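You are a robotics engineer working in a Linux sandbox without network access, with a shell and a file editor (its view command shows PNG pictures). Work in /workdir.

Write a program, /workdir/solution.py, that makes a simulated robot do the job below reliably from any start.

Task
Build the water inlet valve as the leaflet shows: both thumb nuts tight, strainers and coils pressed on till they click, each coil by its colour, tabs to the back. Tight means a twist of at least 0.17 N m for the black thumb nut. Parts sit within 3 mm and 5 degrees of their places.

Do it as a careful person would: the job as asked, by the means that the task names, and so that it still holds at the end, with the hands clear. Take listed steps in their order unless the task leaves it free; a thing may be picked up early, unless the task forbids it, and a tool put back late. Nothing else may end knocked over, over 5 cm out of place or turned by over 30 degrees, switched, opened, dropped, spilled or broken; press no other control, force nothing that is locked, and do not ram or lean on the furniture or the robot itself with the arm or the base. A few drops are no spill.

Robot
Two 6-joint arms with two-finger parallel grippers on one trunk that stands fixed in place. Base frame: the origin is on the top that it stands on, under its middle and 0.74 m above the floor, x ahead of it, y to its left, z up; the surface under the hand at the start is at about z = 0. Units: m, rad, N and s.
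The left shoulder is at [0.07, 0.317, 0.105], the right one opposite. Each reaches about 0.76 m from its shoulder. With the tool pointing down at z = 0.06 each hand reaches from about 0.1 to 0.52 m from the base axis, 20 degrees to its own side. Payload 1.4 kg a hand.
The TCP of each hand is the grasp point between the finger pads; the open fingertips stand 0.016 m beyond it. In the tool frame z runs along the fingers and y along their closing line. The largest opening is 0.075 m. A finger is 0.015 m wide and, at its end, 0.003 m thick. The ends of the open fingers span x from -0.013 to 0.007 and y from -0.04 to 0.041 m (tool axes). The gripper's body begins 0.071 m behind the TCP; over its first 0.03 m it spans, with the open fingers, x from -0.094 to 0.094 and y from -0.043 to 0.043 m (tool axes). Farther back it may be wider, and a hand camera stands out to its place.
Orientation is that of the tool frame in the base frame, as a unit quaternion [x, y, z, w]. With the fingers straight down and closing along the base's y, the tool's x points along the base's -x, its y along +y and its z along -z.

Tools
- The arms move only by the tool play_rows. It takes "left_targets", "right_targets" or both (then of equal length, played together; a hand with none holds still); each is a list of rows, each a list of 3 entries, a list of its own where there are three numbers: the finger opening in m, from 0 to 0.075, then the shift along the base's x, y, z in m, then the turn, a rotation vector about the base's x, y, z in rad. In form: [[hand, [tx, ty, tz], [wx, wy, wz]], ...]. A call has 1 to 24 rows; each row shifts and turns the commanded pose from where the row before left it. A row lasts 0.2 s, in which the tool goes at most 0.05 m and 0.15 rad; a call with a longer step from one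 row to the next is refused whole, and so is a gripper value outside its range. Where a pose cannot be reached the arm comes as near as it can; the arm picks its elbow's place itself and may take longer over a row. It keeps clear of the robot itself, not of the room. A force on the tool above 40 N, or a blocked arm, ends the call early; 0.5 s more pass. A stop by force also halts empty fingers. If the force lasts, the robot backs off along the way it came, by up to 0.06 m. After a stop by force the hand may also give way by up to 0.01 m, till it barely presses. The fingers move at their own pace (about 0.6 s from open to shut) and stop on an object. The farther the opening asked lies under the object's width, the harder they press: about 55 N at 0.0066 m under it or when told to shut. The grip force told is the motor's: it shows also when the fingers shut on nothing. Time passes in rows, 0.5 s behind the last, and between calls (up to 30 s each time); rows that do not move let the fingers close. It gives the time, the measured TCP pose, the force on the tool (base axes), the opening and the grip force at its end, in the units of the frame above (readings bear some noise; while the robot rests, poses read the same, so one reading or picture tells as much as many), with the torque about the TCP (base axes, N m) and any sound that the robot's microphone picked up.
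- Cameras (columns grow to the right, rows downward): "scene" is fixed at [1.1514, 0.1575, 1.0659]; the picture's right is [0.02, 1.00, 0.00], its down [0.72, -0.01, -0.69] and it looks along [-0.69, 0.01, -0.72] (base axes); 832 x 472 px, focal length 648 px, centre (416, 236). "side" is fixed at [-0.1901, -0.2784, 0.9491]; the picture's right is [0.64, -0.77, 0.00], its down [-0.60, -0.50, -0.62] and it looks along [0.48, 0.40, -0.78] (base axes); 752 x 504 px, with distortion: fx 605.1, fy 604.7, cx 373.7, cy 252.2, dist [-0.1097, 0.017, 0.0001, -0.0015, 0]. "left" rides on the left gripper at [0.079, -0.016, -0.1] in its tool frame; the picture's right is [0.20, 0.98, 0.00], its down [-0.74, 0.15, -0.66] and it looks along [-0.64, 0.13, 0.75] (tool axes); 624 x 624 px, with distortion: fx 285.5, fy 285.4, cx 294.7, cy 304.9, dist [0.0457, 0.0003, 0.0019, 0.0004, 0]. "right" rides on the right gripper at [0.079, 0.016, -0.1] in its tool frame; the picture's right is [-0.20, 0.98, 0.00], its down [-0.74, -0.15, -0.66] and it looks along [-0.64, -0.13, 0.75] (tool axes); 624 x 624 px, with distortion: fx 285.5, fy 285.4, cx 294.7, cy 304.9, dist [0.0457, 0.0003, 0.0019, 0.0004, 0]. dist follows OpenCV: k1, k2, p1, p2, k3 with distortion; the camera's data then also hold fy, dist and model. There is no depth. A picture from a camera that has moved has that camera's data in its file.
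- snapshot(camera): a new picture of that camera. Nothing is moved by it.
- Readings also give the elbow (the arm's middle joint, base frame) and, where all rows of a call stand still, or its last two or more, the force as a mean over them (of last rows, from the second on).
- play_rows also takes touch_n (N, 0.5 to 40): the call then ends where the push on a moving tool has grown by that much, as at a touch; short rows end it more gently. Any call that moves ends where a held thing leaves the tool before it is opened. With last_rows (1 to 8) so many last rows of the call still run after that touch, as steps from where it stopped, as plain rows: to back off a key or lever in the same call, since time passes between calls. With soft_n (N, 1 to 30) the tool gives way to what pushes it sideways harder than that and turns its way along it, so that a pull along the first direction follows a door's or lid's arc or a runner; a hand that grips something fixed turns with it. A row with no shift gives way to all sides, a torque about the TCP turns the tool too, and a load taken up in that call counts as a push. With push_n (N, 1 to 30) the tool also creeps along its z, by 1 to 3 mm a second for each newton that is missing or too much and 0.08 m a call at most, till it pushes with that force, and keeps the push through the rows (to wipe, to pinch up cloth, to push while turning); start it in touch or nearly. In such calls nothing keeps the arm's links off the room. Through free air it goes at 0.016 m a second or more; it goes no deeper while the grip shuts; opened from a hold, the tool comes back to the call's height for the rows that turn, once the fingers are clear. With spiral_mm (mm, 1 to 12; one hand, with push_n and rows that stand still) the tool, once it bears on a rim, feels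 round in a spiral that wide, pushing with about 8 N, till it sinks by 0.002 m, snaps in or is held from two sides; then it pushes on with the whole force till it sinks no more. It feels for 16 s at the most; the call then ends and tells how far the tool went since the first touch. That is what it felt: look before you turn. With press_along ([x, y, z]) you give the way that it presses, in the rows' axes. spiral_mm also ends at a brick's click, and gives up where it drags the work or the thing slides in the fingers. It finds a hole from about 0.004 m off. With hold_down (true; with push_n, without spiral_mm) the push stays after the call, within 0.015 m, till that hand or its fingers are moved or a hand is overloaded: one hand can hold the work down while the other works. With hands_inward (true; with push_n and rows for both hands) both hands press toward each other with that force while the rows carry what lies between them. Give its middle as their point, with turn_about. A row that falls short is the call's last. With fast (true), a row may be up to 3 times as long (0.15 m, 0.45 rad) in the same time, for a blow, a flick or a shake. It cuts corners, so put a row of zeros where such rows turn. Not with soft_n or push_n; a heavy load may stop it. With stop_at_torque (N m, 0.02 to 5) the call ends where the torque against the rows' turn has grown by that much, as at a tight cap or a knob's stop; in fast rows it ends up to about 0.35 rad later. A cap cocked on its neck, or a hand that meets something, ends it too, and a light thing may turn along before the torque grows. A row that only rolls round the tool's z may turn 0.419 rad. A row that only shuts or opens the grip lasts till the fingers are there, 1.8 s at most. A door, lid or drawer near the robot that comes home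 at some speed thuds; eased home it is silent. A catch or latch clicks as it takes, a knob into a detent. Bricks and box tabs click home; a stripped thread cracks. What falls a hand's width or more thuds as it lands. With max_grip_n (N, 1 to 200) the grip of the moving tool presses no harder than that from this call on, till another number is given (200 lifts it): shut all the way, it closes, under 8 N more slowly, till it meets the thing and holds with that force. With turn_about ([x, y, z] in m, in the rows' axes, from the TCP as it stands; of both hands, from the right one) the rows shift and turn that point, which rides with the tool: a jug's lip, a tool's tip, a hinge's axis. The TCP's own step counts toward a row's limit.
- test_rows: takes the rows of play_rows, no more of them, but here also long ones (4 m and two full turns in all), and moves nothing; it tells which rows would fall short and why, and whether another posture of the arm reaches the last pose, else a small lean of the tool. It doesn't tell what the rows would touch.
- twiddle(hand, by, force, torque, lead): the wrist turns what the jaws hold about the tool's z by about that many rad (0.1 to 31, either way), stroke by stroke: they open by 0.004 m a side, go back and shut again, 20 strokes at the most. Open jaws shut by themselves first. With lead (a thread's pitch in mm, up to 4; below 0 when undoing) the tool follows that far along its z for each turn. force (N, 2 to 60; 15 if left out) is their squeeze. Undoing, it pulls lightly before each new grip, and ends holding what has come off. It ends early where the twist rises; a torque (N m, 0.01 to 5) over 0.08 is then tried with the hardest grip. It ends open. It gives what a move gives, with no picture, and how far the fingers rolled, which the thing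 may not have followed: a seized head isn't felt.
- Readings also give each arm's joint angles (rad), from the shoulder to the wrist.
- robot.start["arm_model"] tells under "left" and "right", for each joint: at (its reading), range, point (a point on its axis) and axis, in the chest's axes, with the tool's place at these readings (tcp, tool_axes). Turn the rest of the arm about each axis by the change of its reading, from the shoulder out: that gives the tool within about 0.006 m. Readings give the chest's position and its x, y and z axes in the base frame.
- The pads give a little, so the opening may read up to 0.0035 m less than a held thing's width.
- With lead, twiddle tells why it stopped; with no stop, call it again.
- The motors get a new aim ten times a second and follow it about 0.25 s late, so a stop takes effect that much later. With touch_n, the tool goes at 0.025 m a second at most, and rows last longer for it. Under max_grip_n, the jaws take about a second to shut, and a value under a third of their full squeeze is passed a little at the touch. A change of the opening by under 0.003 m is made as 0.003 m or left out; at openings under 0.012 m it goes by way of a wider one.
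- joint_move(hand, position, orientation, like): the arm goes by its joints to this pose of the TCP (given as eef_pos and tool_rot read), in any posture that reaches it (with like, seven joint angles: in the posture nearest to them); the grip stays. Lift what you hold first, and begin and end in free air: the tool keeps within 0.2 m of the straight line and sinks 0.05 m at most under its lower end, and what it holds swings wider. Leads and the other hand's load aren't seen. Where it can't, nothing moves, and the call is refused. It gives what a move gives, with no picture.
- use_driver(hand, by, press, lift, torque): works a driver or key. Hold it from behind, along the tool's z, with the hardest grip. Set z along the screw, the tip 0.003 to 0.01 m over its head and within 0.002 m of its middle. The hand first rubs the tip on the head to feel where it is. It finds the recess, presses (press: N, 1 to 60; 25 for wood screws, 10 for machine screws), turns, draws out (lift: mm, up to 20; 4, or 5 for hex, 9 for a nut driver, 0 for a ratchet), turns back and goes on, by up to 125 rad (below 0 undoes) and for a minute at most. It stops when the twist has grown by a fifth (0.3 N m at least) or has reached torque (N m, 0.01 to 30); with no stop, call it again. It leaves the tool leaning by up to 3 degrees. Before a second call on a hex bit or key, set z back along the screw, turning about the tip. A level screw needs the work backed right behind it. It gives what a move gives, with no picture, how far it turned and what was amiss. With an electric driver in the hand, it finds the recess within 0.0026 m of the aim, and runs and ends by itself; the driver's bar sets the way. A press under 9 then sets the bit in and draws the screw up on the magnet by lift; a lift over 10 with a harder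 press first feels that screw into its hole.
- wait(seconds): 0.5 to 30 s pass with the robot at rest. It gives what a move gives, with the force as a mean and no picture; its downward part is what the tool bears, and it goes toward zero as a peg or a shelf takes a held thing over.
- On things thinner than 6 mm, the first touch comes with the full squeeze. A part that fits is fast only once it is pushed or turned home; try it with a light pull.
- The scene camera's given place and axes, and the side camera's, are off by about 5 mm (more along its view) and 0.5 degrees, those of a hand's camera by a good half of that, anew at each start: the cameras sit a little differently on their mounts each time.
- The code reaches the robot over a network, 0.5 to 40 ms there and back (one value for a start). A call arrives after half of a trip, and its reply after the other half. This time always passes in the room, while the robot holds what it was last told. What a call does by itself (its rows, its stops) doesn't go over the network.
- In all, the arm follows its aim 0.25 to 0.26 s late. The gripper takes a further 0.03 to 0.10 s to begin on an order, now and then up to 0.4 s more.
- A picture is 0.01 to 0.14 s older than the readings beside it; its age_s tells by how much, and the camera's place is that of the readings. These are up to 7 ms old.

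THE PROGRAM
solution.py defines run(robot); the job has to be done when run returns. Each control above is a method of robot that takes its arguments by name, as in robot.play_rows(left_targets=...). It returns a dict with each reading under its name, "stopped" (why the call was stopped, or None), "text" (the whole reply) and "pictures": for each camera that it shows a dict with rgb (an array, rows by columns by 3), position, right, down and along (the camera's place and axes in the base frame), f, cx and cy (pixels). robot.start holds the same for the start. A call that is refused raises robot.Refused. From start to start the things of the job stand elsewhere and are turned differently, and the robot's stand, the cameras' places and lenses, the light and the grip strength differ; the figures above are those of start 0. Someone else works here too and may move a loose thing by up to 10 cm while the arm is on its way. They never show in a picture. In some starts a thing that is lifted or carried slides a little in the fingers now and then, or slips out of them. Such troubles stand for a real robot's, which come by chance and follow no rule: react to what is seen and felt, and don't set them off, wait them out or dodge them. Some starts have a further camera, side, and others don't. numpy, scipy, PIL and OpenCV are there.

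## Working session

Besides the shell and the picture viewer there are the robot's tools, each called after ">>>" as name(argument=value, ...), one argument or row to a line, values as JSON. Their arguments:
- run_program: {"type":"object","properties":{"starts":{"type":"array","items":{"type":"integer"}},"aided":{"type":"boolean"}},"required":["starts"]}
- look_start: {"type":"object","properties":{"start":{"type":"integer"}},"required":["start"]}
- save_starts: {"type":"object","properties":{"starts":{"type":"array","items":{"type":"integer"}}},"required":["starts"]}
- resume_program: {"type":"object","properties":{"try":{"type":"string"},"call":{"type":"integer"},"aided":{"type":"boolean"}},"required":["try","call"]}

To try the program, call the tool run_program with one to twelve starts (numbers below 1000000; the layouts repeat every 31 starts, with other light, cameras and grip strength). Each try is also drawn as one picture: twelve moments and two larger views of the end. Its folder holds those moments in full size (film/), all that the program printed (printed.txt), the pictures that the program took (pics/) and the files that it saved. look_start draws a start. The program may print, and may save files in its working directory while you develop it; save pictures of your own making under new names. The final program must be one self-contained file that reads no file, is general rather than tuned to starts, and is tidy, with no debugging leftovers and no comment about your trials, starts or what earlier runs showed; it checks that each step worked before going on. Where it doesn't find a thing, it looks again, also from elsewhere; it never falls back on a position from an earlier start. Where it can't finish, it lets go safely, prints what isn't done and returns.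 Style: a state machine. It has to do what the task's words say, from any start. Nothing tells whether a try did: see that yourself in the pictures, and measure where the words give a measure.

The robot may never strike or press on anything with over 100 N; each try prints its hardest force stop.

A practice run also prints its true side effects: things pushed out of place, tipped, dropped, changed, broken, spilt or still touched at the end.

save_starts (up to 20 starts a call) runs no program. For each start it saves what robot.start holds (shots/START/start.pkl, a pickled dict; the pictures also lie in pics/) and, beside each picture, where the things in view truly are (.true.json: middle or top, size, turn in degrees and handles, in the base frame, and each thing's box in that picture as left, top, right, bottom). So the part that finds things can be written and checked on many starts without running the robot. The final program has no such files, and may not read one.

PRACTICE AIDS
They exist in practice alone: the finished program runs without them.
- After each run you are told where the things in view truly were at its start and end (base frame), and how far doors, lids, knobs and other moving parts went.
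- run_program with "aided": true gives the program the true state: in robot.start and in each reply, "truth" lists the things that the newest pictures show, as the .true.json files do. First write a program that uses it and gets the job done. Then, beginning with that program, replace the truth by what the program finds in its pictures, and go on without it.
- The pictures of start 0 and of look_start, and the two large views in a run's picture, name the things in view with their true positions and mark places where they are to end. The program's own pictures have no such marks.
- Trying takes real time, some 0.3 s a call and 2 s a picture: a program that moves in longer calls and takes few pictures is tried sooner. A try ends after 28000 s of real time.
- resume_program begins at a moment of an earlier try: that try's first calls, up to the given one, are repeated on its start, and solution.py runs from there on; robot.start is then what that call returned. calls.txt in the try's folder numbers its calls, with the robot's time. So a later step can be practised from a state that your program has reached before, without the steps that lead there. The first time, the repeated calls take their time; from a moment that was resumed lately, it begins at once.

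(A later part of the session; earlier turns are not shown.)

```bash
cd /workdir && cat src/f_bench.py
```

```text
# ------------------------------------------------------------------ what is known about the bench

@dataclass(eq=False)
class Part:
    """A loose part where it was last seen."""
    kind: Kind
    pose: np.ndarray
    spurned: list = field(default_factory=list)  # grasps that did not work on it

    @property
    def position(self):
        return self.pose[:3, 3]

    @property
    def upright(self):
        return standing(self.position, yaw_of(self.pose))


@dataclass(eq=False)
class Seat:
    """A place on the valve for one part."""
    kind: Kind
    position: np.ndarray
    done: bool = False
    setbacks: int = 0

    def pose(self, turn=0.0, height=None):
        """The part's pose in the valve's frame: home, or with its foot at that height."""
        return standing([*self.position[:2], self.position[2] if height is None else height], turn)

    def __str__(self):
        return f"{self.kind.name} at {self.position[0] / MM:+.0f} mm"


class Bench:
    """The arms, the valve and the loose parts, and the looking that keeps them up to date."""

    TRAVEL = 0.135  # height of the TCP at which an empty hand clears everything

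    def __init__(self, robot):
        self.robot = robot
        self.arms = [Arm(robot, side) for side in ("left", "right")]
        self.builder = self.helper = self.active = None
        self.chance = np.random.default_rng(0)
        self.valve = None
        self.parts, self.trays = [], []
        self.seats = [Seat(kind, np.array([x * MM, y * MM, kind.seated])) for kind, x, y in LEAFLET]

    def assembly(self):
        """The valve's shape with all that has been put on it."""
        shape = VALVE
        for seat in self.seats:
            if seat.done:
                shape = shape.amid(seat.kind.shape, seat.position)
        return shape

    def clearance(self, points, but=None):
        """The least distance from the points to the valve, the trays' rims and the loose parts."""
        middle = points.mean(0)
        reach = np.linalg.norm(points - middle, axis=1).max() + 0.05
        things = [(self.assembly(), self.valve, 0.13)] + [(TRAY, T, 0.19) for T in self.trays]
        things += [(p.kind.shape, p.pose, p.kind.span + 0.03) for p in self.parts if p is not but]
        return min([shape.distance(apply(inv(T), points)).min() for shape, T, size in things
                    if apart(T[:3, 3], middle) < reach + size], default=1.0)

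    def on_tray(self, point, margin=0.0):
        return any(np.abs(apply(inv(T), point)[:2]).max() < 0.135 + margin for T in self.trays)

    # Moving about.

    def park(self, arm):
        azimuth = np.sign(arm.base[1]) * 0.6
        position = arm.base + 0.27 * np.array([np.cos(azimuth), np.sin(azimuth), 0]) + UP * 0.15
        arm.anchor()
        arm.follow(arm.route(arm.q, arm.reaching(pose(pointing_down(azimuth, 0.1), position)), self.TRAVEL))
        self.active = None

    def make_room(self, arm):
        """Only one arm at a time is away from its parking place."""
        if self.active not in (None, arm):
            self.park(self.active)

    def travel(self, arm, goal, height=TRAVEL):
        """Goes up, across and down, and comes to rest for a picture."""
        self.make_room(arm)
        self.active = arm
        arm.anchor()
        if not arm.follow(arm.route(arm.q, goal, height), still=3):
            raise Setback(f"the {arm.side} arm was stopped on its way")

    # Pictures.

    def picture(self, arm):
        view = View(self.robot.snapshot(camera=arm.side)["pictures"][arm.side])
        view.arm, view.joints, view.tool = arm, arm.link, arm.pose()
        view.camera = view.tool @ arm.mount
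        view.hide(gripper_hulls(arm.gap), view.tool)
        return view

    def viewpoints(self, arm, spots):
        """A few arm postures, others each time, from which the camera shows all the spots."""
        probe = View(self.robot.start["pictures"][arm.side])
        probe.camera = arm.mount
        probe.hide(gripper_hulls(OPEN), np.eye(4))
        around = spots + 0.022 * np.array([[1, 0, 0], [-1, 0, 0], [0, 1, 0], [0, -1, 0]])[:, None]
        options = []
        for azimuth in np.arange(-1.6, 1.6, 0.16) + self.chance.uniform(0, 0.16):
            for radius, height, lean in ((0.19, 0.15, -0.1), (0.25, 0.18, 0.02), (0.33, 0.18, 0.2)):
                for turn in (-1.3, -0.65, 0, 0.65, 1.3):
                    position = arm.base + [radius * np.cos(azimuth), radius * np.sin(azimuth), height]
                    tool = pose(pointing_down(azimuth + turn, lean), position)
                    q = arm.joints_for(tool) if apart(position, (0, 0)) > 0.19 else None
                    if q is not None and arm.chain.margin(q) > 0.05:
                        probe.camera = tool @ arm.mount
                        rays = spots - probe.camera[:3, 3]
                        steep = np.hypot(rays[:, 0], rays[:, 1]) < -1.15 * rays[:, 2]
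                        options.append((azimuth, q, steep & probe.sees(probe.project(around)).all(0)))
        chosen, unseen = [], np.ones(len(spots), bool)
        while options:
            azimuth, q, shown = options.pop(np.argmax([(shown & unseen).sum() for _, _, shown in options]))
            if (shown & unseen).sum() <= len(spots) / 500:
                break
            if arm.allows(arm.route(arm.q, q, self.TRAVEL), OPEN):
                chosen.append((azimuth, q))
                unseen &= ~shown
        return [q for _, q in sorted(chosen, key=lambda entry: entry[0] * -np.sign(arm.base[1]))]

    def survey(self, around=None, radius=0.14):
        """Pictures of all that the arms can reach, or of the ground near one point."""
        spots = np.mgrid[0:0.461:0.02, -0.75:0.751:0.02, 0.015:1].reshape(3, -1).T
        if around is not None:
            spots = spots[np.linalg.norm(spots[:, :2] - around[:2], axis=1) < radius]
        distances = np.array([np.linalg.norm(spots - arm.base, axis=1) for arm in self.arms])
        views = []
        for arm, distance in zip(self.arms, distances):
            own = spots[(distance == distances.min(0)) & (distance > 0.075) & (distance < 0.47)]
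            if len(own):
                self.make_room(arm)
                arm.opening = OPEN
                for q in self.viewpoints(arm, own):
                    self.travel(arm, q)
                    views.append(self.picture(arm))
        return views

    def calibrate_mount(self, arm, picture):
        """Finds from the fingers' outline how the camera truly sits on the gripper."""
        view, shape = View(picture), finger_shape(arm.gap)
        tool = arm.read_pose
        _, pixels, normals = shape.outline(view, tool)
        shift = best_shift(view, pixels, normals, 14)[0] / view.focal * 0.13
        mount = inv(tool) @ view.camera
        found = fit(view, shape, tool, [0.004] * 3 + [2 * MM] * 3, mount[:3, 3], (5, 4, 3, 2, 2, 1.5, 1, 1),
                    np.r_[0, 0, 0, mount[:3, :2] @ shift])
        arm.mount = arm.fingers_mount = inv(found.pose) @ view.camera if found.quality > 0.5 else mount
        return found.quality > 0.5

    def lock_valve(self, view, guess):
        """The valve's pose as this view shows it, or None.  If it isn't near the guess, the camera
        may point some degrees aside, so the outline is sought all round."""
        shape, eye = self.assembly(), view.camera[:3, 3]
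        doubt = np.array([1 * DEG] * 3 + [4 * MM] * 3)
        found = fit(view, shape, guess, doubt, widths=(4, 3, 2, 1.5, 1, 1))
        if found.quality > 0.7 and found.count > 60:
            return found.pose
        options = []
        for turn in (-8, -4, 0, 4, 8):
            for farther in (-0.06, 0, 0.06):
                start = shifted(stepped(guess, [0, 0, turn * DEG, 0, 0, 0]), (guess[:3, 3] - eye) * farther)
                points, pixels, normals = shape.outline(view, start)
                if len(points) > 60:
                    shift, score = best_shift(view, pixels, normals, 60)
                    swing = rot(np.cross(view.ray(pixels.mean(0)), view.ray(pixels.mean(0) + shift)))
                    options.append((score, pose(swing, eye - swing @ eye) @ start))
        for _, start in sorted(options, key=lambda option: -option[0])[:5]:
            other = fit(view, shape, start, 4 * doubt, widths=(5, 4, 4, 3, 3, 2, 2, 1.5, 1, 1))
            if other.quality > found.quality and other.count > 60:
                found = other
            if found.quality > 0.75:
                break
        return found.pose if found.quality > 0.58 and found.count > 60 else None

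    def follow_valve(self, view):
        """The valve's pose as this view shows it; it is also noted as where the valve now stands."""
        valve = self.lock_valve(view, self.valve)
        if valve is None:
            raise Setback("the valve is not where it was")
        self.valve = standing([*valve[:2, 3], 0], yaw_of(valve))
        return valve

    def is_home(self, seat, view):
        """Whether the view shows the part in its seat."""
        shape, home = seat.kind.shape.amid(self.assembly(), -seat.position), self.follow_valve(view) @ seat.pose()
        doubt = [1.5 * DEG, 1.5 * DEG, 1e-4 if seat.kind.grips is None else 5 * DEG, MM, MM, 3 * MM]
        found = fit(view, shape, home, doubt, widths=(3, 2, 2, 1.5, 1, 1))
        error = difference(found.pose, home)
        return found.quality > 0.45 and np.linalg.norm(error[:3]) < 2.6 * MM and np.linalg.norm(error[3:]) < 4.5 * DEG

    def valve_viewpoints(self, arm, target):
        """Arm postures, well apart from each other, from which the camera shows the target."""
        toward = arm.azimuth(target)
        probe = View(self.robot.start["pictures"][arm.side])
        found = []
        for radius in (0.21, 0.27, 0.33, 0.39):
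            for aside in (-0.7, -0.35, 0, 0.35, 0.7):
                for turn in (-1.4, -0.9, -0.45, 0, 0.45, 0.9, 1.4):
                    for height, lean in ((0.125, 0.0), (0.17, 0.2), (0.15, 0.4), (0.2, 0.55)):
                        azimuth = toward + aside
                        position = arm.base + [radius * np.cos(azimuth), radius * np.sin(azimuth), height]
                        tool = pose(pointing_down(azimuth + turn, lean), position)
                        probe.camera = tool @ arm.mount
                        column, row = probe.project(target)
                        if 0.17 < position[0] < 0.37 and 140 < column < 460 and 100 < row < 270:
                            q = arm.joints_for(tool)
                            if q is not None and arm.chain.margin(q) > 0.05:
                                found.append((apart(probe.camera[:3, 3], target) + 0.1 * lean, q))
        chosen = [q for _, q in sorted(found, key=lambda entry: entry[0])[:1]]
        while found and len(chosen) < 8:
            novelty = lambda entry: min(np.linalg.norm((entry[1] - q) * [2, 2, 1, 1, 1, 0.7]) for q in chosen) - entry[0]
            chosen.append(max(found, key=novelty)[1])
        return chosen

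    def calibrate_joints(self, arm, guess):
        """Finds the joints' offsets from views of the valve, which lies flat and still; gives its pose."""
        sightings = []
        for count, q in enumerate(self.valve_viewpoints(arm, guess[:3, 3] + UP * 0.03)):
            self.travel(arm, q)
            view = self.picture(arm)
            seen = self.lock_valve(view, guess)
            if seen is None:
                if count > 1 and not sightings:
                    break
                continue
            sightings.append((arm.link + arm.FLEX * arm.chain.gravity(arm.link), inv(view.camera) @ seen))
            guess, misfit = self.solve_offsets(arm, sightings, seen)
            if misfit > 5:
                sightings = sightings[-1:]
                guess, _ = self.solve_offsets(arm, sightings, seen)
            if len(sightings) == 5:
                break
        if len(sightings) < 2:
            raise Setback(f"the {arm.side} camera does not find the valve")
        if self.valve is not None:
            arm.stand = self.valve @ inv(guess) @ arm.stand
        return guess

    @staticmethod
    def solve_offsets(arm, sightings, guess):
        """Sets the arm's offsets and the camera's turn about the fingers; gives the valve's pose
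        and the worst misfit in pixels."""
        marks = np.array([(x, y, z) for x in (-90, 90) for y, z in ((-50, 10), (15, 45), (50, 10))]) * MM

        def pixels(valve):
            p = apply(valve, marks)
            return 285 * p[:, :2] / p[:, 2:]

        def mount(x):
            return pose(rot(x[10:]), -UP * 10 * MM) @ shifted(arm.fingers_mount, UP * 10 * MM)

        def misfits(x):
            valve = standing(x[6:9], x[9])
            return np.array([pixels(inv(arm.chain.pose(q + x[:6]) @ mount(x)) @ valve) - pixels(seen)
                             for q, seen in sightings])

        prior = np.r_[1e3, [25] * 5, 0, 0, 700, 0, [170] * 3]
        x = least_squares(lambda x: np.r_[0.6 * misfits(x).ravel(), prior * x],
                          np.r_[arm.offset, guess[:2, 3], 0, yaw_of(guess), 0, 0, 0], max_nfev=10).x
        arm.offset, arm.stand, arm.mount = x[:6], pose(None, -UP * x[8]), mount(x)
        return standing([x[6], x[7], 0], x[9]), np.abs(misfits(x)).max()
```

```bash
cd /workdir && cat src/g_hands.py
```

```text
# ----------------------------------------------------------------------------------- handling

SPARE = 20 * MM    # how much wider than a part the fingers open to take it
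LOOK = 22 * MM     # how far above a part's top the fingertips wait while the camera looks at it

# Twists in N m as they are read, which is with up to 0.15 N m of the joints' friction.  The lesser
# one counts where the pads slip on the knurl before the other is reached.
AMPLE_TWIST, LEAST_TWIST = 0.45, 0.34


@dataclass
class Grasp:
    """How an arm takes a part: the tool's heading against the part, and its lean."""
    arm: Arm
    kind: Kind
    heading: float
    lean: float = 0.0
    cost: float = 0.0

    def tool(self, lower=0.0):
        """The tool's pose in the part's frame."""
        R = pointing_down(self.heading, self.lean)
        height = self.kind.tips - lower + 4 * MM + 3 * MM * abs(self.lean)
        return pose(R, UP * height - R[:, 2] * (TIP - 4 * MM))


class Planner:
    """Chooses grasps, wrist turns and places that the arms can reach with the fingers clear."""

    LEANS = (0, -0.2, 0.2, -0.4, 0.4, -0.6, 0.6)

    def __init__(self, bench):
        self.bench = bench

    def cost(self, arm, tool, gap, but=None, rise=0.012):
        """How awkward a tool pose is; None if it can't be had, also when raised by rise."""
        q = arm.joints_for(tool)
        if q is None or arm.chain.margin(q) < 0.07:
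            return None
        q = arm.joints_for(shifted(tool, UP * rise), q)
        if q is None or arm.chain.margin(q) < 0.04:
            return None
        room = self.bench.clearance(apply(tool, finger_points(gap)), but)
        if room < 1.0 * MM:
            return None
        return 0.15 * abs(q[5]) + 3 * max(0.0, 0.25 - arm.chain.margin(q)) + max(0.0, 9 - room / MM) / 4

    def feasible(self, arm, tool, gap):
        """Asks the robot whether it gets there and has some room to correct, without meeting itself."""
        self.bench.make_room(arm)
        try:
            goal, outward = arm.reaching(tool), arm.outward(tool[:3, 3])
            room = [arm.reaching(shifted(tool, 7 * MM * way), goal)
                    for way in (-outward, np.cross(UP, outward), -UP, -np.cross(UP, outward))]
            return arm.allows(arm.route(arm.q, goal, Bench.TRAVEL)[::-2][::-1] + room, gap)
        except Setback:
            return False

    def can_take(self, grasp, T):
        return self.feasible(grasp.arm, T @ grasp.tool(), grasp.kind.width + SPARE)

    def picks(self, arm, part, leans=(0,)):
        """The grasps of a part by an arm, the best first."""
        kind, grasps = part.kind, []
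        if apart(arm.base, part.position) > 0.55:
            return grasps
        for heading in ALL_ROUND if kind.grips is None else kind.grips:
            for lean in leans:
                grasp = Grasp(arm, kind, heading, lean)
                cost = self.cost(arm, part.upright @ grasp.tool(), kind.width + SPARE, part)
                if cost is not None:
                    tried = sum(g.arm is arm and abs(np.sin(g.heading - heading)) < 0.6 for g in part.spurned)
                    askew = 0 if kind.grips is None else abs(np.sin(2 * heading))
                    grasp.cost = cost + 2 * abs(lean) + 0.4 * askew + 3 * tried
                    grasps.append(grasp)
        return sorted(grasps, key=lambda grasp: grasp.cost)

    def fitting(self, grasp, seat):
        """The least awkward turn for a part so held to go into its seat: (cost, turn), or None."""
        kind, options = grasp.kind, []
        for turn in ALL_ROUND if kind.turns is None else kind.turns:
            tool = self.bench.valve @ seat.pose(turn, kind.seated + kind.slide) @ grasp.tool()
            cost = self.cost(grasp.arm, tool, kind.width + 5 * MM, rise=kind.mouths[0] - kind.seated + 2 * MM)
            if cost is not None:
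                options.append((cost + 0.3 * abs(np.cos(turn + grasp.heading)), turn, tool))
        return next(((cost, turn) for cost, turn, tool in sorted(options, key=lambda option: option[0])
                     if self.feasible(grasp.arm, tool, kind.width)), None)

    def fittings(self, seat):
        """For each heading of the builder's tool on a part that can go into the seat: (cost, turn)."""
        kind, builder = seat.kind, self.bench.builder
        if kind.grips is None:
            best = self.fitting(Grasp(builder, kind, 0.0), seat)
            return {heading: (best[0], best[1] - heading) for heading in ALL_ROUND if best}
        found = {heading: self.fitting(Grasp(builder, kind, heading), seat) for heading in kind.grips}
        return {heading: best for heading, best in found.items() if best}

    def direct(self, part, fittings):
        """The builder's best upright grasp that leads straight into the seat, or None."""
        grasps = [grasp for grasp in self.picks(self.bench.builder, part) if grasp.heading in fittings]
        grasps.sort(key=lambda grasp: grasp.cost + fittings[grasp.heading][0])
        return next((grasp for grasp in grasps if self.can_take(grasp, part.upright)), None)

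    def any_grasp(self, part):
        """The best grasp by either arm, leaning if it has to."""
        grasps = [grasp for arm in self.bench.arms for grasp in self.picks(arm, part, self.LEANS)]
        grasps.sort(key=lambda grasp: grasp.cost)
        return next((grasp for grasp in grasps if self.can_take(grasp, part.upright)), None)

    def free_places(self, kind, but=None):
        """Poses on the bare table where a part has room round it, those between the arms first."""
        bench = self.bench
        length = kind.span + 0.014
        footprint = np.mgrid[-length:length + MM:length / 6, 0:1, 0.008:1].reshape(3, -1).T
        spots = np.mgrid[0.11:0.42:0.02, -0.4:0.401:0.02, 0:1].reshape(3, -1).T
        strain = lambda spot: (sum(max(0.0, apart(spot, arm.base) - 0.3) for arm in bench.arms)
                               + max(0.0, 0.17 - apart(spot, (0, 0))))
        for room in (0.045, 0.03):
            for spot in sorted(spots, key=strain):
                if bench.on_tray(spot) or not 0.17 < apart(spot, bench.builder.base) < 0.43:
                    continue
                places = [standing(spot, yaw) for yaw in ALL_ROUND]
                places = [T for T in places if bench.clearance(apply(T, footprint), but) > room]
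                if places:
                    yield places

    def staging(self, grasp, part, fittings):
        """Where the part, so held, is best put down for the builder to take it into its seat."""
        kind = grasp.kind
        for places in self.free_places(kind, part):
            options = []
            for T in places:
                cost = self.cost(grasp.arm, T @ grasp.tool(), kind.width + SPARE, part)
                if cost is None:
                    continue
                next_grasps = [] if kind.grips is None else self.picks(self.bench.builder, Part(kind, T))
                onward = [g.cost + fittings[g.heading][0] for g in next_grasps if g.heading in fittings]
                if onward or kind.grips is None:
                    options.append((cost + min(onward, default=0.0), T))
            for _, T in sorted(options, key=lambda option: option[0])[:4]:
                if self.can_take(grasp, T) and self.direct(Part(kind, T), fittings):
                    return T
        return None


class Hand:
    """An arm at work on one part."""

    def __init__(self, bench, grasp):
        self.bench, self.grasp, self.arm, self.kind = bench, grasp, grasp.arm, grasp.kind
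        self.held = None   # the part's pose in the tool's frame
        self.grip_gap = 0.0

    # Taking.

    def locate(self, view, guess, reach):
        """A loose part's pose as this view shows it, or None."""
        round_part = self.kind.grips is None
        turns = (0,) if round_part else (-4, 0, 4) if self.kind is PLATE else (-10, 0, 10)
        guess = snap(view, self.kind.shape, [stepped(guess, [0, 0, t * DEG, 0, 0, 0]) for t in turns], reach)
        if guess is None:
            return None
        doubt = [0.7 * DEG, 0.7 * DEG, 1e-4 if round_part else 10 * DEG, 5 * MM, 5 * MM, 3 * MM]
        found = fit(view, self.kind.shape, guess, doubt, widths=(3, 3, 2, 2, 1.5, 1, 1))
        return found.pose if found.quality > 0.5 else None

    def grasp_pose(self, part):
        """The fingertips reach past the plate's lower face where it lies on its bars."""
        return part.upright @ self.grasp.tool(3 * MM if self.kind is PLATE and part.position[2] > 10 * MM else 0)

    def approach(self, part):
        """Brings the open fingers round the part."""
        arm, kind = self.arm, self.kind
        arm.opening = kind.width + SPARE
        rise = UP * (kind.top - kind.tips + LOOK)
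        self.bench.travel(arm, arm.reaching(shifted(self.grasp_pose(part), rise)))
        self.look_at(part, 22)
        above = shifted(self.grasp_pose(part), UP * 3 * MM)
        if not (arm.line(shifted(above, 0.6 * rise)) and arm.line(above, still=2)):
            raise Setback("the fingers were stopped on their way down")
        self.look_at(part, 8)

    def look_at(self, part, reach):
        seen = self.locate(self.bench.picture(self.arm), part.pose, reach)
        if seen is None:
            raise Setback(f"the {self.kind.name} is no longer where it was")
        part.pose = seen

    def take(self, part):
        arm, goal = self.arm, self.grasp_pose(part)
        arm.settle(goal, across=1.0 * MM, upward=0.7 * MM, turn=1.2 * DEG)
        error = difference(goal, arm.pose())
        if np.hypot(*error[:2]) > 3.5 * MM or abs(error[2]) > 2 * MM:
            raise Setback(f"the fingers did not get round the {self.kind.name}")
        before = arm.pose()
        arm.grip(0.0)
        if not -4.5 * MM < arm.gap - self.kind.width < 2.5 * MM:
            raise Setback(f"the fingers did not close on the {self.kind.name}")
        self.grip_gap = arm.gap
        held = inv(before) @ part.pose
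        held[1, 3] -= apply(held, self.pivot)[1]
        if self.kind is PLATE:
            held[:3, :3] = self.grasp.tool()[:3, :3].T
        self.held = held
        arm.rise(25 * MM)
        self.check_hold()
        self.look_in_hand(self.bench.picture(arm), 7)

    @property
    def pivot(self):
        """The point of the part that lies between the fingertips."""
        return UP * min(self.kind.tips + 4 * MM, self.kind.top / 2 + self.kind.tips / 2)

    # Carrying.

    def holding(self):
        return self.held is not None and abs(self.arm.gap - self.grip_gap) < 2.5 * MM

    def check_hold(self):
        if not self.holding():
            raise Setback(f"the {self.kind.name} slipped out of the fingers")

    def foot(self):
        return self.arm.pose() @ self.held

    def carry(self, target, height):
        """Takes the part to the pose target, with its foot at least height over the table on the way."""
        arm = self.arm
        try:
            self.bench.travel(arm, arm.reaching(target @ inv(self.held)), height + (arm.pose() - self.foot())[2, 3])
        finally:
            self.check_hold()

    def look_in_hand(self, view, reach=0):
        """Measures how the part sits in the fingers, and hides it for what else is looked for."""
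        shape, guess = self.kind.shape, view.tool @ self.held
        spread = np.array([1.0 * DEG, 1.0 * DEG, 1e-4 if self.kind.grips is None else 3 * DEG] + [1.5 * MM] * 3)
        if reach:
            found = fit(view, shape, snap(view, shape, [guess], reach), spread, self.pivot, (2, 1.5, 1, 1))
            self.held = inv(view.tool) @ found.pose
        else:
            found = fit(view, shape, guess, spread / 3, self.pivot, (1, 1))
        view.hide(shape.hulls(), view.tool @ self.held)

    # Putting down.

    def lower(self, target):
        """Lowers the part straight onto the pose target and a little beyond; gives how far it stops short."""
        self.arm.line(shifted(target, -UP * 1.5 * MM) @ inv(self.held), pace=0.15)
        return self.foot()[2, 3] - target[2, 3]

    def bear(self, force, q=None):
        """Presses straight down from the readings q; tells whether the arm went through with it."""
        arm = self.arm
        aim = arm.bearing(arm.q if q is None else q, force)
        return arm.play([arm.aim + (aim - arm.aim) * share for share in (1 / 3, 2 / 3, 1, 1)])

    def open(self):
        """Eases off and opens the fingers as far as there is room."""
        arm = self.arm
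        arm.play([arm.q])
        roomy = lambda gap: self.bench.clearance(apply(arm.pose(), finger_points(gap))) > 2.5 * MM
        arm.grip(next(filter(roomy, self.kind.width + np.array([20, 14, 9]) * MM), self.kind.width + 5 * MM))

    def let_go(self):
        self.open()
        self.held = None
        self.arm.anchor()
        self.arm.rise(self.kind.top - self.kind.tips + LOOK, pace=0.3)

    def set_down(self, target):
        """Puts the part on the table; gives its pose there."""
        arm = self.arm
        self.carry(shifted(target, UP * 25 * MM), 0.1)
        self.look_in_hand(self.bench.picture(arm))
        arm.line(shifted(target, UP * 8 * MM) @ inv(self.held))
        arm.settle(shifted(target, UP * 7 * MM) @ inv(self.held), 4 * MM, 3 * MM, 0.7 * DEG)
        if self.lower(shifted(target, -UP * 1.5 * MM)) > 7 * MM:
            raise Setback(f"something is in the way of the {self.kind.name}")
        self.check_hold()
        placed = self.foot()
        self.let_go()
        return standing(placed[:3, 3], yaw_of(placed))

    # Fitting.

    def sight(self):
        """One picture tells both how the part is held and where the valve is; gives the valve's pose."""
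        view = self.bench.picture(self.arm)
        if self.held is not None:
            self.check_hold()
            self.look_in_hand(view)
        return self.bench.follow_valve(view)

    def sinking(self, depth):
        """The turn of the shoulder alone that lowers the tool by depth, and the level drift it brings."""
        way = self.arm.chain.jacobian(self.arm.link + self.arm.offset)[1][:3, 1]
        angle = -depth / way[2]
        return angle, way * angle * [1, 1, 0]

    def align(self, place):
        """Holds the part over a place on the valve till a picture shows that the shoulder alone
        will lower it in; gives that place's pose."""
        for look in range(8):
            mouth = self.sight() @ place
            error = difference(self.foot(), mouth)
            landing = error[:3] + self.sinking(error[2] + MM)[1]
            miss = np.hypot(*landing[:2]) + abs(error[5]) * self.kind.span
            if (miss < (0.5 + 0.04 * look) * MM and 0.3 * MM < error[2] < 4.5 * MM
                    and np.linalg.norm(error[3:]) < 1.5 * DEG):
                break
            goal = shifted(mouth, UP * 2.5 * MM - self.sinking(3.5 * MM)[1])
            self.arm.settle(goal @ inv(self.held), 0.3 * MM, 0.9 * MM, 0.8 * DEG,
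                            0.15 * DEG if self.kind.span else 0.8 * DEG, tries=16)
            self.arm.play([self.arm.aim])
        return mouth

    def enter(self, mouth):
        """Lowers the part into the mouth by the shoulder alone; tells whether it went in."""
        arm, shoulder = self.arm, np.eye(6)[1]
        start, height = arm.q + shoulder * arm.FRICTION[1], self.foot()[2, 3] - mouth[2, 3]
        for depths in (np.linspace(-height, 5 * MM, 5), (6.5 * MM, 8 * MM)):
            arm.play([start + shoulder * self.sinking(height + depth)[0] for depth in [*depths, depths[-1]]])
            if mouth[2, 3] - self.foot()[2, 3] > 3 * MM:
                return True
        arm.play([start - shoulder * (2 * arm.FRICTION[1] + self.sinking(MM)[0])] * 2)
        arm.anchor()
        return False

    def insert(self, seat, turn):
        """Takes the part through the mouths of its seat and down as far as it goes by itself."""
        kind = self.kind
        self.carry(self.bench.valve @ seat.pose(turn, kind.mouths[0] + 9 * MM), 0.1)
        mouth = None
        for height in kind.mouths:
            if mouth is not None:
                self.arm.line(shifted(mouth, UP * (height + 6 * MM - mouth[2, 3])) @ inv(self.held), 0.15, still=2)
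            for attempt in range(6):
                aside = self.bench.chance.normal(0, 0.25 * MM * attempt, 3) * [1, 1, 0]
                mouth = self.align(shifted(seat.pose(turn, height), aside))
                if self.enter(mouth):
                    break
            else:
                raise Setback(f"the {seat} does not go in")
        rest = shifted(mouth, UP * (kind.seated + kind.slide - kind.mouths[-1]))
        short = self.lower(rest)
        if kind is not DIAPHRAGM:
            self.bear(3)
            short = self.foot()[2, 3] - rest[2, 3]
        self.check_hold()
        if short > (6 if kind.fasten == "press" else 3.5) * MM:
            raise Setback(f"the {seat} stops short")
        return rest

    def press(self):
        """Presses harder and harder till the part clicks; tells whether it did."""
        arm, clicks, q = self.arm, self.arm.clicks, self.arm.q
        for force in np.arange(9, 50, 3):
            if not self.bear(force, q) or arm.clicks > clicks or arm.force[2] > 35:
                break
        self.bear(0, q)
        return arm.clicks > clicks

    # Screwing: the tool swings about the nut's axis; swing is its turn from pointing outward, clockwise.

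    def swung(self, axis, swing):
        return pose(pointing_down(self.arm.azimuth(axis) - swing), axis)

    def swing(self, axis):
        return wrap(self.arm.azimuth(axis) - heading_of(self.arm.pose()))

    def arc(self, axis, end):
        start, path = self.swing(axis), [self.arm.q]
        for swing in np.linspace(start, end, int(abs(end - start) / 0.14) + 2)[1:]:
            path.append(self.arm.reaching(self.swung(axis, swing), path[-1]))
        return path[1:]

    def swing_limit(self, axis, side):
        """How far the tool can swing to that side."""
        arm, swing = self.arm, self.swing(axis)
        for limit in side * np.arange(1.6, side * swing, -0.2):
            path = self.arc(axis, limit + 0.15 * side)
            if min(map(arm.chain.margin, path)) > 0.03 and arm.allows(path, self.kind.width + 15 * MM):
                return limit
        return swing

    def regrip(self, axis, swing):
        arm = self.arm
        arm.play([arm.q])
        arm.grip(self.kind.width + 15 * MM)
        arm.anchor()
        arm.follow(self.arc(axis, swing))
        arm.settle(self.swung(axis, swing), 1.5 * MM, 1.5 * MM, 2 * DEG)
        arm.grip(0.0)
        self.check_hold()

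    def tighten(self, axis, limit):
        """Turns on in small steps till the twist is ample; gives the greatest twist that was read."""
        arm, most = self.arm, 0.0
        for swing in np.arange(self.swing(axis), limit, 4 * DEG)[1:]:
            moved = arm.play([arm.reaching(self.swung(axis, swing), arm.q)] * 2)
            most = max(most, arm.torque[2])
            if most > AMPLE_TWIST or not moved:
                break
        return most

    def screw(self, rest):
        """Runs the nut down stroke by stroke and tightens it."""
        arm = self.arm
        axis = rest[:3, 3] + UP * (TIP + 5.5 * MM - self.kind.slide)
        first, last = self.swing_limit(axis, -1), self.swing_limit(axis, 1)
        turned, twists = 0.0, []
        while turned < 70 and last - first > 0.5:
            self.regrip(axis, first)
            path = self.arc(axis, last)
            if turned < 5:
                self.bear(2)
                path = [arm.bearing(q, 2) for q in path]
            ran = arm.play(path, stop_at_torque=0.1)
            turned += max(0.5, self.swing(axis) - first)
            if not ran and turned > 15:
                self.regrip(axis, max(first, min(-0.5, last - 1.2)))
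                twists.append(self.tighten(axis, min(last, 0.9)))
                if twists[-1] > AMPLE_TWIST or min([0.0, *twists][-2:]) > LEAST_TWIST:
                    return
        raise Setback("the thumb nut does not get tight")
```

```bash
cd /workdir && cat src/h_job.py dev.py cheat.py sv.py mkresume.py show.py
```

```text
# ------------------------------------------------------------------------------ the state machine

class Job:
    """Each state is a method that does its bit and returns the next state."""

    PATIENCE = 8  # setbacks that one step may have

    def __init__(self, robot):
        self.bench = Bench(robot)
        self.planner = Planner(self.bench)
        self.views = []
        self.seat = self.part = self.hand = self.fittings = self.place = self.rest = None
        self.setbacks = 0

    def run(self):
        state = self.wake
        while state is not None:
            try:
                state = state()
            except (Setback, self.bench.robot.Refused) as setback:
                print(f"Setback: {setback}.")
                self.setbacks += 1
                state = self.recover if self.setbacks <= self.PATIENCE else self.give_up

    # Getting to know the bench.

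    def wake(self):
        bench = self.bench
        for arm in bench.arms:
            bench.calibrate_mount(arm, bench.robot.start["pictures"][arm.side])
            bench.park(arm)
        return self.survey

    def survey(self):
        self.views = self.bench.survey()
        return self.calibrate

    def calibrate(self):
        bench = self.bench
        guess = find_valve(self.views, bench)
        bench.builder, bench.helper = sorted(bench.arms, key=lambda arm: apart(arm.base, guess[:3, 3]))
        bench.valve = None
        bench.valve = bench.calibrate_joints(bench.builder, guess)
        bench.calibrate_joints(bench.helper, bench.valve)
        for view in self.views:
            view.camera = view.arm.pose(view.joints) @ view.arm.mount
        bench.trays = find_trays(self.views, bench)
        bench.parts = find_parts(self.views, bench)
        return self.choose

    # One step of the leaflet.

    def choose(self):
        """Picks the next seat, a part for it and the way of that part: straight in, or by a stop."""
        bench, planner = self.bench, self.planner
        self.hand = self.part = self.place = None
        self.seat = next((seat for seat in bench.seats if not seat.done), None)
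        if self.seat is None:
            return self.finish
        parts = [part for part in bench.parts if part.kind is self.seat.kind]
        if not parts:
            raise Setback(f"no {self.seat.kind.name} is to be seen")
        self.fittings = planner.fittings(self.seat)
        for self.part in sorted(parts, key=lambda part: (len(part.spurned), apart(part.position, bench.builder.base))):
            grasp = planner.direct(self.part, self.fittings)
            if grasp is None:
                grasp = planner.any_grasp(self.part)
                self.place = grasp and planner.staging(grasp, self.part, self.fittings)
                if self.place is None:
                    continue
            self.hand = Hand(bench, grasp)
            return self.pick
        raise Setback(f"no {self.seat.kind.name} can be brought to its seat")

    def pick(self):
        self.hand.approach(self.part)
        self.part.spurned.append(self.hand.grasp)
        self.hand.take(self.part)
        self.bench.parts.remove(self.part)
        return self.insert if self.place is None else self.hand_over

    def hand_over(self):
        self.bench.parts.append(Part(self.seat.kind, self.hand.set_down(self.place)))
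        return self.choose

    def insert(self):
        self.rest = self.hand.insert(self.seat, self.fittings[self.hand.grasp.heading][1])
        return {"lay": self.release, "press": self.press, "screw": self.screw}[self.seat.kind.fasten]

    def press(self):
        if not self.hand.press():
            raise Setback(f"the {self.seat} does not click")
        return self.release

    def screw(self):
        self.hand.screw(self.rest)
        return self.release

    def release(self):
        self.hand.let_go()
        return self.check

    def check(self):
        if not self.bench.is_home(self.seat, self.bench.picture(self.hand.arm)):
            raise Setback(f"the {self.seat} does not sit right")
        self.seat.done, self.setbacks = True, 0
        return self.choose

    # Setbacks and endings.

    def recover(self):
        """Frees the hand and looks at how things stand."""
        bench, hand = self.bench, self.hand
        if bench.valve is None:
            return self.survey
        around = None
        if hand is not None:
            self.hand, around = None, hand.arm.pose()[:3, 3]
            hand.let_go()
        views = bench.survey(around)
        found = find_parts(views, bench)
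        bench.parts = found + [part for part in bench.parts
                               if around is not None and apart(part.position, around) > 0.12
                               and all(apart(part.position, other.position) > 0.02 for other in found)]
        return self.choose

    def give_up(self):
        return self.finish

    def finish(self):
        bench = self.bench
        if bench.active is not None:
            bench.park(bench.active)
        missing = [str(seat) for seat in bench.seats if not seat.done]
        print("Not done: " + ", ".join(missing) if missing else "The valve is built.")


def run(robot):
    Job(robot).run()
# ---- development harness
import pickle, time, traceback
np.set_printoptions(precision=2,suppress=True,linewidth=200)
import sys
REC=[]; OUT=open('log.txt','w'); NPIC=[0]
def log(*a): print(*a,file=OUT,flush=True)
class Rec:
    def __init__(s,r): s.r=r; s.start=r.start; s.Refused=r.Refused; s.n=0; s.t=0; s.truth=r.start.get('truth',[]); REC.append(('start',{},r.start))
    def __getattr__(s,name):
        def call(**k):
            s.n+=1; rep=getattr(s.r,name)(**k); s.t=rep.get('t',s.t); c=dict(rep)
            if name=='snapshot':
                NPIC[0]+=1; s.truth=rep.get('truth',[]); c['pictures']={a:{**b,'rgb':cv2.imencode('.png',b['rgb'])[1]} for a,b in rep['pictures'].items()}
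            elif name!='test_rows':
                extra=[l for l in rep['text'].split('\n') if not any(l.startswith(p) for p in('t:','left_','right_','chest','left joints allow','right joints allow','truth'))]
                if extra or rep['stopped']: log(f'   [{s.n} t={s.t}] {name}',{a:b for a,b in k.items() if 'targets' not in a},rep['stopped'],extra)
            REC.append((name,k,c)); return rep
        return call
_fit=fit; FITS=[]
def fit(view,shape,guess,spread,*a,**k):
    f=_fit(view,shape,guess,spread,*a,**k); d=difference(f.pose,guess)
    name=next((k.name for k in KINDS if k.shape is shape),'valve' if len(shape.points)>300 else 'other')
    log(f'   fit#{NPIC[0]} {name} q={f.quality:.2f} n={f.count} at',f.pose[:3,3]*1e3,f'tilt {tilt_of(f.pose)/DEG:.1f} moved',d[:3]*1e3,d[3:]/DEG)
    FITS.append((NPIC[0],name,shape.outline(view,f.pose)[1].astype(np.float32),f.quality)); return f
_settle=Arm.settle
def settle(s,goal,*a,**k):
    n=s.robot.n; e0=difference(goal,s.pose()); ok=_settle(s,goal,*a,**k); e=difference(goal,s.pose())
    log(f'   settle {ok} calls={s.robot.n-n} from',e0[:3]*1e3,e0[3:]/DEG,'to',e[:3]*1e3,e[3:]/DEG); return ok
Arm.settle=settle
def finish(robot):
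    pickle.dump((REC,FITS),open('rec.pkl','wb')); log('calls',robot.n,'pictures',NPIC[0],'t',robot.t,'cpu',time.process_time())
NAMES={'black thumb nut':'thumb nut'}
def rel(R,b,name):
    v=[a for a in R.truth if a['name']=='valve body']
    if v: R.W=standing(v[0]['centre'][:2]+[0],v[0]['yaw']*DEG)
    if 'W' not in R.__dict__: return
    for a in R.truth:
        p=apply(inv(R.W),a['centre'])
        if NAMES.get(a['name'],a['name'])==name and abs(p[0])<.11 and abs(p[1])<.054: log('   truth',a['name'],p*1e3,'yaw',round(a['yaw']-yaw_of(R.W)/DEG),'tilt',a.get('tilt'))
def trace(cls,name,after=None):
    f=getattr(cls,name)
    def g(s,*a,**k):
        try: r=f(s,*a,**k)
        except Setback as e:
            if not hasattr(e,'told'): e.told=1; log(f'SETBACK in {name}: {e} [call {RR[0].n} pic {NPIC[0]}]')
            raise
        if after: after(s,r,*a)
        return r
    g.__name__=name; setattr(cls,name,g)
RR=[None]
def _chosen(j,r):
    if j.hand: g=j.hand.grasp; log('=====',j.seat,'call',RR[0].n,'t',RR[0].t,g.arm.side,'part',j.part.position*1e3,f'heading {g.heading/DEG:.0f} lean {g.lean} cost {g.cost:.2f}','place',None if j.place is None else (j.place[:2,3]*1e3,round(yaw_of(j.place)/DEG)))
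def _radial(h,v): o=h.arm.outward(h.foot()[:3,3]); return np.array([o,np.cross(UP,o),UP])@v
trace(Job,'choose',_chosen)
for n_ in('pick','hand_over','insert','press','screw','release','recover','survey','calibrate'): trace(Job,n_)
trace(Job,'check',lambda j,r:rel(RR[0],j.bench,j.seat.kind.name))
trace(Hand,'take',lambda h,r,*a:log(' TAKEN gap',h.arm.gap,'held',h.held[:3,3]*1e3,'tilt %.1f'%(tilt_of(h.foot())/DEG)))
trace(Hand,'align',lambda h,m,*a:log(' ALIGNED',_radial(h,(h.foot()-m)[:3,3])*1e3,difference(h.foot(),m)[3:]/DEG,'call',RR[0].n))
trace(Hand,'enter',lambda h,r,m:log(' ENTER',r,_radial(h,(h.foot()-m)[:3,3])*1e3,'F',h.arm.force))
trace(Hand,'lower',lambda h,r,*a:log(' LOWER short %.1f'%(r*1e3),'F',h.arm.force))
trace(Hand,'bear',lambda h,r,F,*a:log(' BEAR',F,r,'z %.1f'%(h.foot()[2,3]*1e3),'F',h.arm.force))
trace(Hand,'swing_limit',lambda h,r,*a:log(' LIMIT %.2f'%r))
trace(Hand,'regrip',lambda h,r,*a:log(' REGRIP',h.arm.gap,'z %.1f'%((h.arm.pose()[2,3]-TIP)*1e3)))
trace(Hand,'tighten',lambda h,r,ax,*a:log(' TIGHTEN',r,'swing %.2f'%h.swing(ax)))
trace(Bench,'calibrate_joints',lambda b,r,a,*k:log('CALIBRATED',a.side,a.offset/DEG,a.stand[:3,3]*1e3,r[:3,3]*1e3))
def run(robot):
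    R=RR[0]=Rec(robot)
    try: experiment(R) if 'experiment' in globals() else Job(R).run()
    except Exception: log(traceback.format_exc()); print(traceback.format_exc()[-300:])
    finish(R)
# ---- truth in place of the search
def _truth(views=None):
    out=[]
    for nm,k,r in REC[::-1]:
        if nm=='snapshot' and 'truth' in r and (views is None or len(out)<10**9):
            new=[a for a in r['truth'] if not any(b['name']==a['name'] and apart(a['centre'],b['centre'])<.003 for b in out)]
            out+=new; views=views[1:]
            if not views: break
    return out
def _valve():
    v=next(a for nm,k,r in REC[::-1] for a in r.get('truth',[]) if a['name']=='valve body'); return standing(v['centre'][:2]+[0],v['yaw']*DEG)
def find_valve(views,b): return _valve()
def find_trays(views,b):
    X=b.valve@inv(_valve()); return [X@standing(a['centre'][:2]+[0],(a['yaw']+90)*DEG) for a in _truth(views+[0]*10) if 'tray' in a['name']]
def find_parts(views,b):
    W=_valve(); X=b.valve@inv(W); out=[]
    for a in _truth(views+[0]*10*(not b.parts)):
        k=[k for k in KINDS if k.name==NAMES.get(a['name'],a['name'])]; p=apply(inv(W),a['centre'])
        if k and not(abs(p[0])<.11 and abs(p[1])<.054):
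            k=k[0]; T=standing(np.array(a['centre'])-UP*k.top/2,a['yaw']*DEG)
            if k in COILS: T=stepped(T,[0,0,0,0,-.0035,0])
            if a.get('tilt',0)<20: out.append(Part(k,X@T))
            else: log('TIPPED',a)
    log('PARTS',[(p.kind.name,np.round(p.position*1e3).tolist()) for p in out],len(b.trays)); return out
Job.PATIENCE=3
exec(open('/workdir/rp.py').read())
import time
NAMES={'black thumb nut':'thumb nut'}
def survey(run):
    """calibrated bench, survey views, truth (in the bench's frame)"""
    b,V,REC=replay(run); FITS=load(run)[1]
    T=[]
    for v in V.values(): place(v)
    # survey views: those before the first calibration picture (side switches l->r->builder)
    sides=[v.side for v in V.values()]; first=next(n for n,nm,px,q in FITS if nm=='valve' and n>0); 
    if sum(1 for n,nm,px,q in FITS if nm=='valve' and n==first)>0 and 'own' in open(glob.glob(f'/workdir/runs/{run}*')[0]+'/log.txt').read()[:0]: pass
    import re; m=re.search(r'SURVEYED (\d+)',open(glob.glob(f'/workdir/runs/{run}*')[0]+'/log.txt').read()); ns=int(m.group(1)) if m else first-1
    for n in range(ns,0,-1):
        for a in V[n].truth or []:
            if not any(c['name']==a['name'] and apart(a['centre'],c['centre'])<.003 for c in T): T.append(a)
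    if not T:
        from truth import things; T=things(int(run.split('start')[1])%31)
    tv=next(a for a in T if a['name']=='valve body'); W=standing(tv['centre'][:2]+[0],tv['yaw']*DEG)
    raw=[V[n] for n in range(1,ns+1)]
    def calibrate():
        b.valve=None
        for arm in sorted(b.arms,key=lambda a:apart(a.base,W[:3,3])):
            S=[]; g=W
            for n in range(ns+1,ns+12):
                v=V.get(n)
                if v is None or v.arm is not arm or v.gap<.07: continue
                place(v); seen=b.lock_valve(v,g)
                if seen is not None: S.append((v.joints+arm.FLEX*arm.chain.gravity(v.joints),inv(v.camera)@seen)); g,_=b.solve_offsets(arm,S,seen)
            arm.stand=W@inv(g)@arm.stand
        b.valve=W
        for v in raw: place(v)
    return b,raw,T,W,calibrate
"""mkresume.py RUN CALL script.py : solution.py = src + dev + embedded state at that call + script"""
import sys,glob,pickle,base64,zlib,os,cv2,numpy as np,traceback
d=glob.glob(f'/workdir/runs/{sys.argv[1]}*')[0]; N=int(sys.argv[2]); cache=f'{d}/state_{N}.pkl'
class Halt(BaseException): pass
if not os.path.exists(cache):
    REC=pickle.load(open(d+'/rec.pkl','rb'))[0]
    class Fake:
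        Refused=type('Refused',(Exception,),{})
        def __init__(s): s.start=REC[0][2]; s.n=0
        def __getattr__(s,name):
            def call(**k):
                s.n+=1
                if s.n>N: raise Halt()
                nm,_,r=REC[s.n]; assert nm==name,(s.n,nm,name); r=dict(r)
                if nm=='snapshot': r['pictures']={a:{**b,'rgb':cv2.imdecode(b['rgb'],1)} for a,b in r['pictures'].items()}
                return r
            return call
    os.chdir('/tmp'); G={'__name__':'__main__'}; exec(compile(open(d+'/solution.py').read(),'sol','exec'),G)
    try: G['run'](Fake())
    except Halt as e:
        L=[v for f,_ in traceback.walk_tb(e.__traceback__) for v in f.f_locals.values()]
    b=next(v for v in L if isinstance(v,G['Bench'])); h=next((v for v in L[::-1] if isinstance(v,G['Hand'])),None); seat=next((v for v in L[::-1] if isinstance(v,G['Seat'])),None)
    st=dict(start={k:v for k,v in REC[0][2].items() if k not in('pictures','truth')},
      arms=[{k:v for k,v in a.__dict__.items() if k not in('robot','chain','reply')} for a in b.arms],builder=b.builder.side,active=b.active and b.active.side,valve=b.valve,
      done=[s.done for s in b.seats],parts=[(p.kind.name,p.pose) for p in b.parts],seat=seat and b.seats.index(seat),
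      hand=h and dict(side=h.arm.side,kind=h.kind.name,heading=h.grasp.heading,lean=h.grasp.lean,held=h.held,grip_gap=h.grip_gap))
    st['start']['pictures']={k:{**v,'rgb':np.zeros_like(v['rgb'])} for k,v in REC[0][2]['pictures'].items()}
    pickle.dump(st,open(cache,'wb'))
blob=base64.b64encode(zlib.compress(open(cache,'rb').read())).decode()
head=f'''
import base64,zlib
STATE=pickle.loads(zlib.decompress(base64.b64decode({blob!r})))
def restore(R):
    now=R.start; R.start=STATE['start']; b=Bench(R); K={{k.name:k for k in KINDS}}; A={{a.side:a for a in b.arms}}
    for a,s in zip(b.arms,STATE['arms']): a.__dict__.update(s)
    b.builder=A[STATE['builder']]; b.helper=b.arms[b.arms[0] is b.builder]; b.active=A.get(STATE['active']); b.valve=STATE['valve']
    for s,d in zip(b.seats,STATE['done']): s.done=d
    b.parts=[Part(K[n],T) for n,T in STATE['parts']]; h=STATE['hand']; hand=None
    if h: hand=Hand(b,Grasp(A[h['side']],K[h['kind']],h['heading'],h['lean'])); hand.held=h['held']; hand.grip_gap=h['grip_gap']
    return b,hand,b.seats[STATE['seat']] if STATE['seat'] is not None else None
'''
os.chdir('/workdir')
open('solution.py','w').write(''.join(open(f).read() for f in sorted(glob.glob('src/*.py')))+open('dev.py').read()+head+open(sys.argv[3]).read())
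"""show.py RUN n[,n..] [scale] [x0,y0,x1,y1] : hand pictures with fits"""
import sys,pickle,glob,cv2,numpy as np
from mont import mont
def load(run):
    d=glob.glob(f'/workdir/runs/{run}*')[0]; REC,FITS=pickle.load(open(d+'/rec.pkl','rb'))
    snaps=[r for r in REC if r[0]=='snapshot']; return REC,FITS,snaps
if __name__=='__main__':
    REC,FITS,snaps=load(sys.argv[1]); s=float(sys.argv[3]) if len(sys.argv)>3 else 1
    box=[int(v) for v in sys.argv[4].split(',')] if len(sys.argv)>4 and sys.argv[4]!='-' else None
    ims=[]
    for n in map(int,sys.argv[2].split(',')):
        p=list(snaps[n-1][2]['pictures'].values())[0]; im=cv2.imdecode(p['rgb'],1)[:,:,::-1]
        x0,y0,x1,y1=box or (0,0,im.shape[1],im.shape[0])
        im=cv2.resize(np.ascontiguousarray(im[y0:y1,x0:x1]),None,fx=s,fy=s,interpolation=cv2.INTER_CUBIC if s>=1 else cv2.INTER_AREA)
        if len(sys.argv)<=5:
          for k,name,px,q in FITS:
            if k==n:
                for u in px: cv2.circle(im,tuple(np.rint((u-[x0,y0]+.5)*s-.5).astype(int).tolist()),1 if s>2 else 0,(0,255,0) if name=='valve' else (0,0,255),-1)
        cv2.putText(im,str(n),(4,16),0,.6,(0,255,255),2); ims.append(im)
    c=max(1,min(len(ims),int(1700//ims[0].shape[1]))); H=max(i.shape[0] for i in ims); W=max(i.shape[1] for i in ims)
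    out=np.zeros((H*((len(ims)+c-1)//c),W*c,3),np.uint8)
    for i,im in enumerate(ims): out[i//c*H:i//c*H+im.shape[0],i%c*W:i%c*W+im.shape[1]]=im
    cv2.imwrite('/workdir/v/s.png',out)
```

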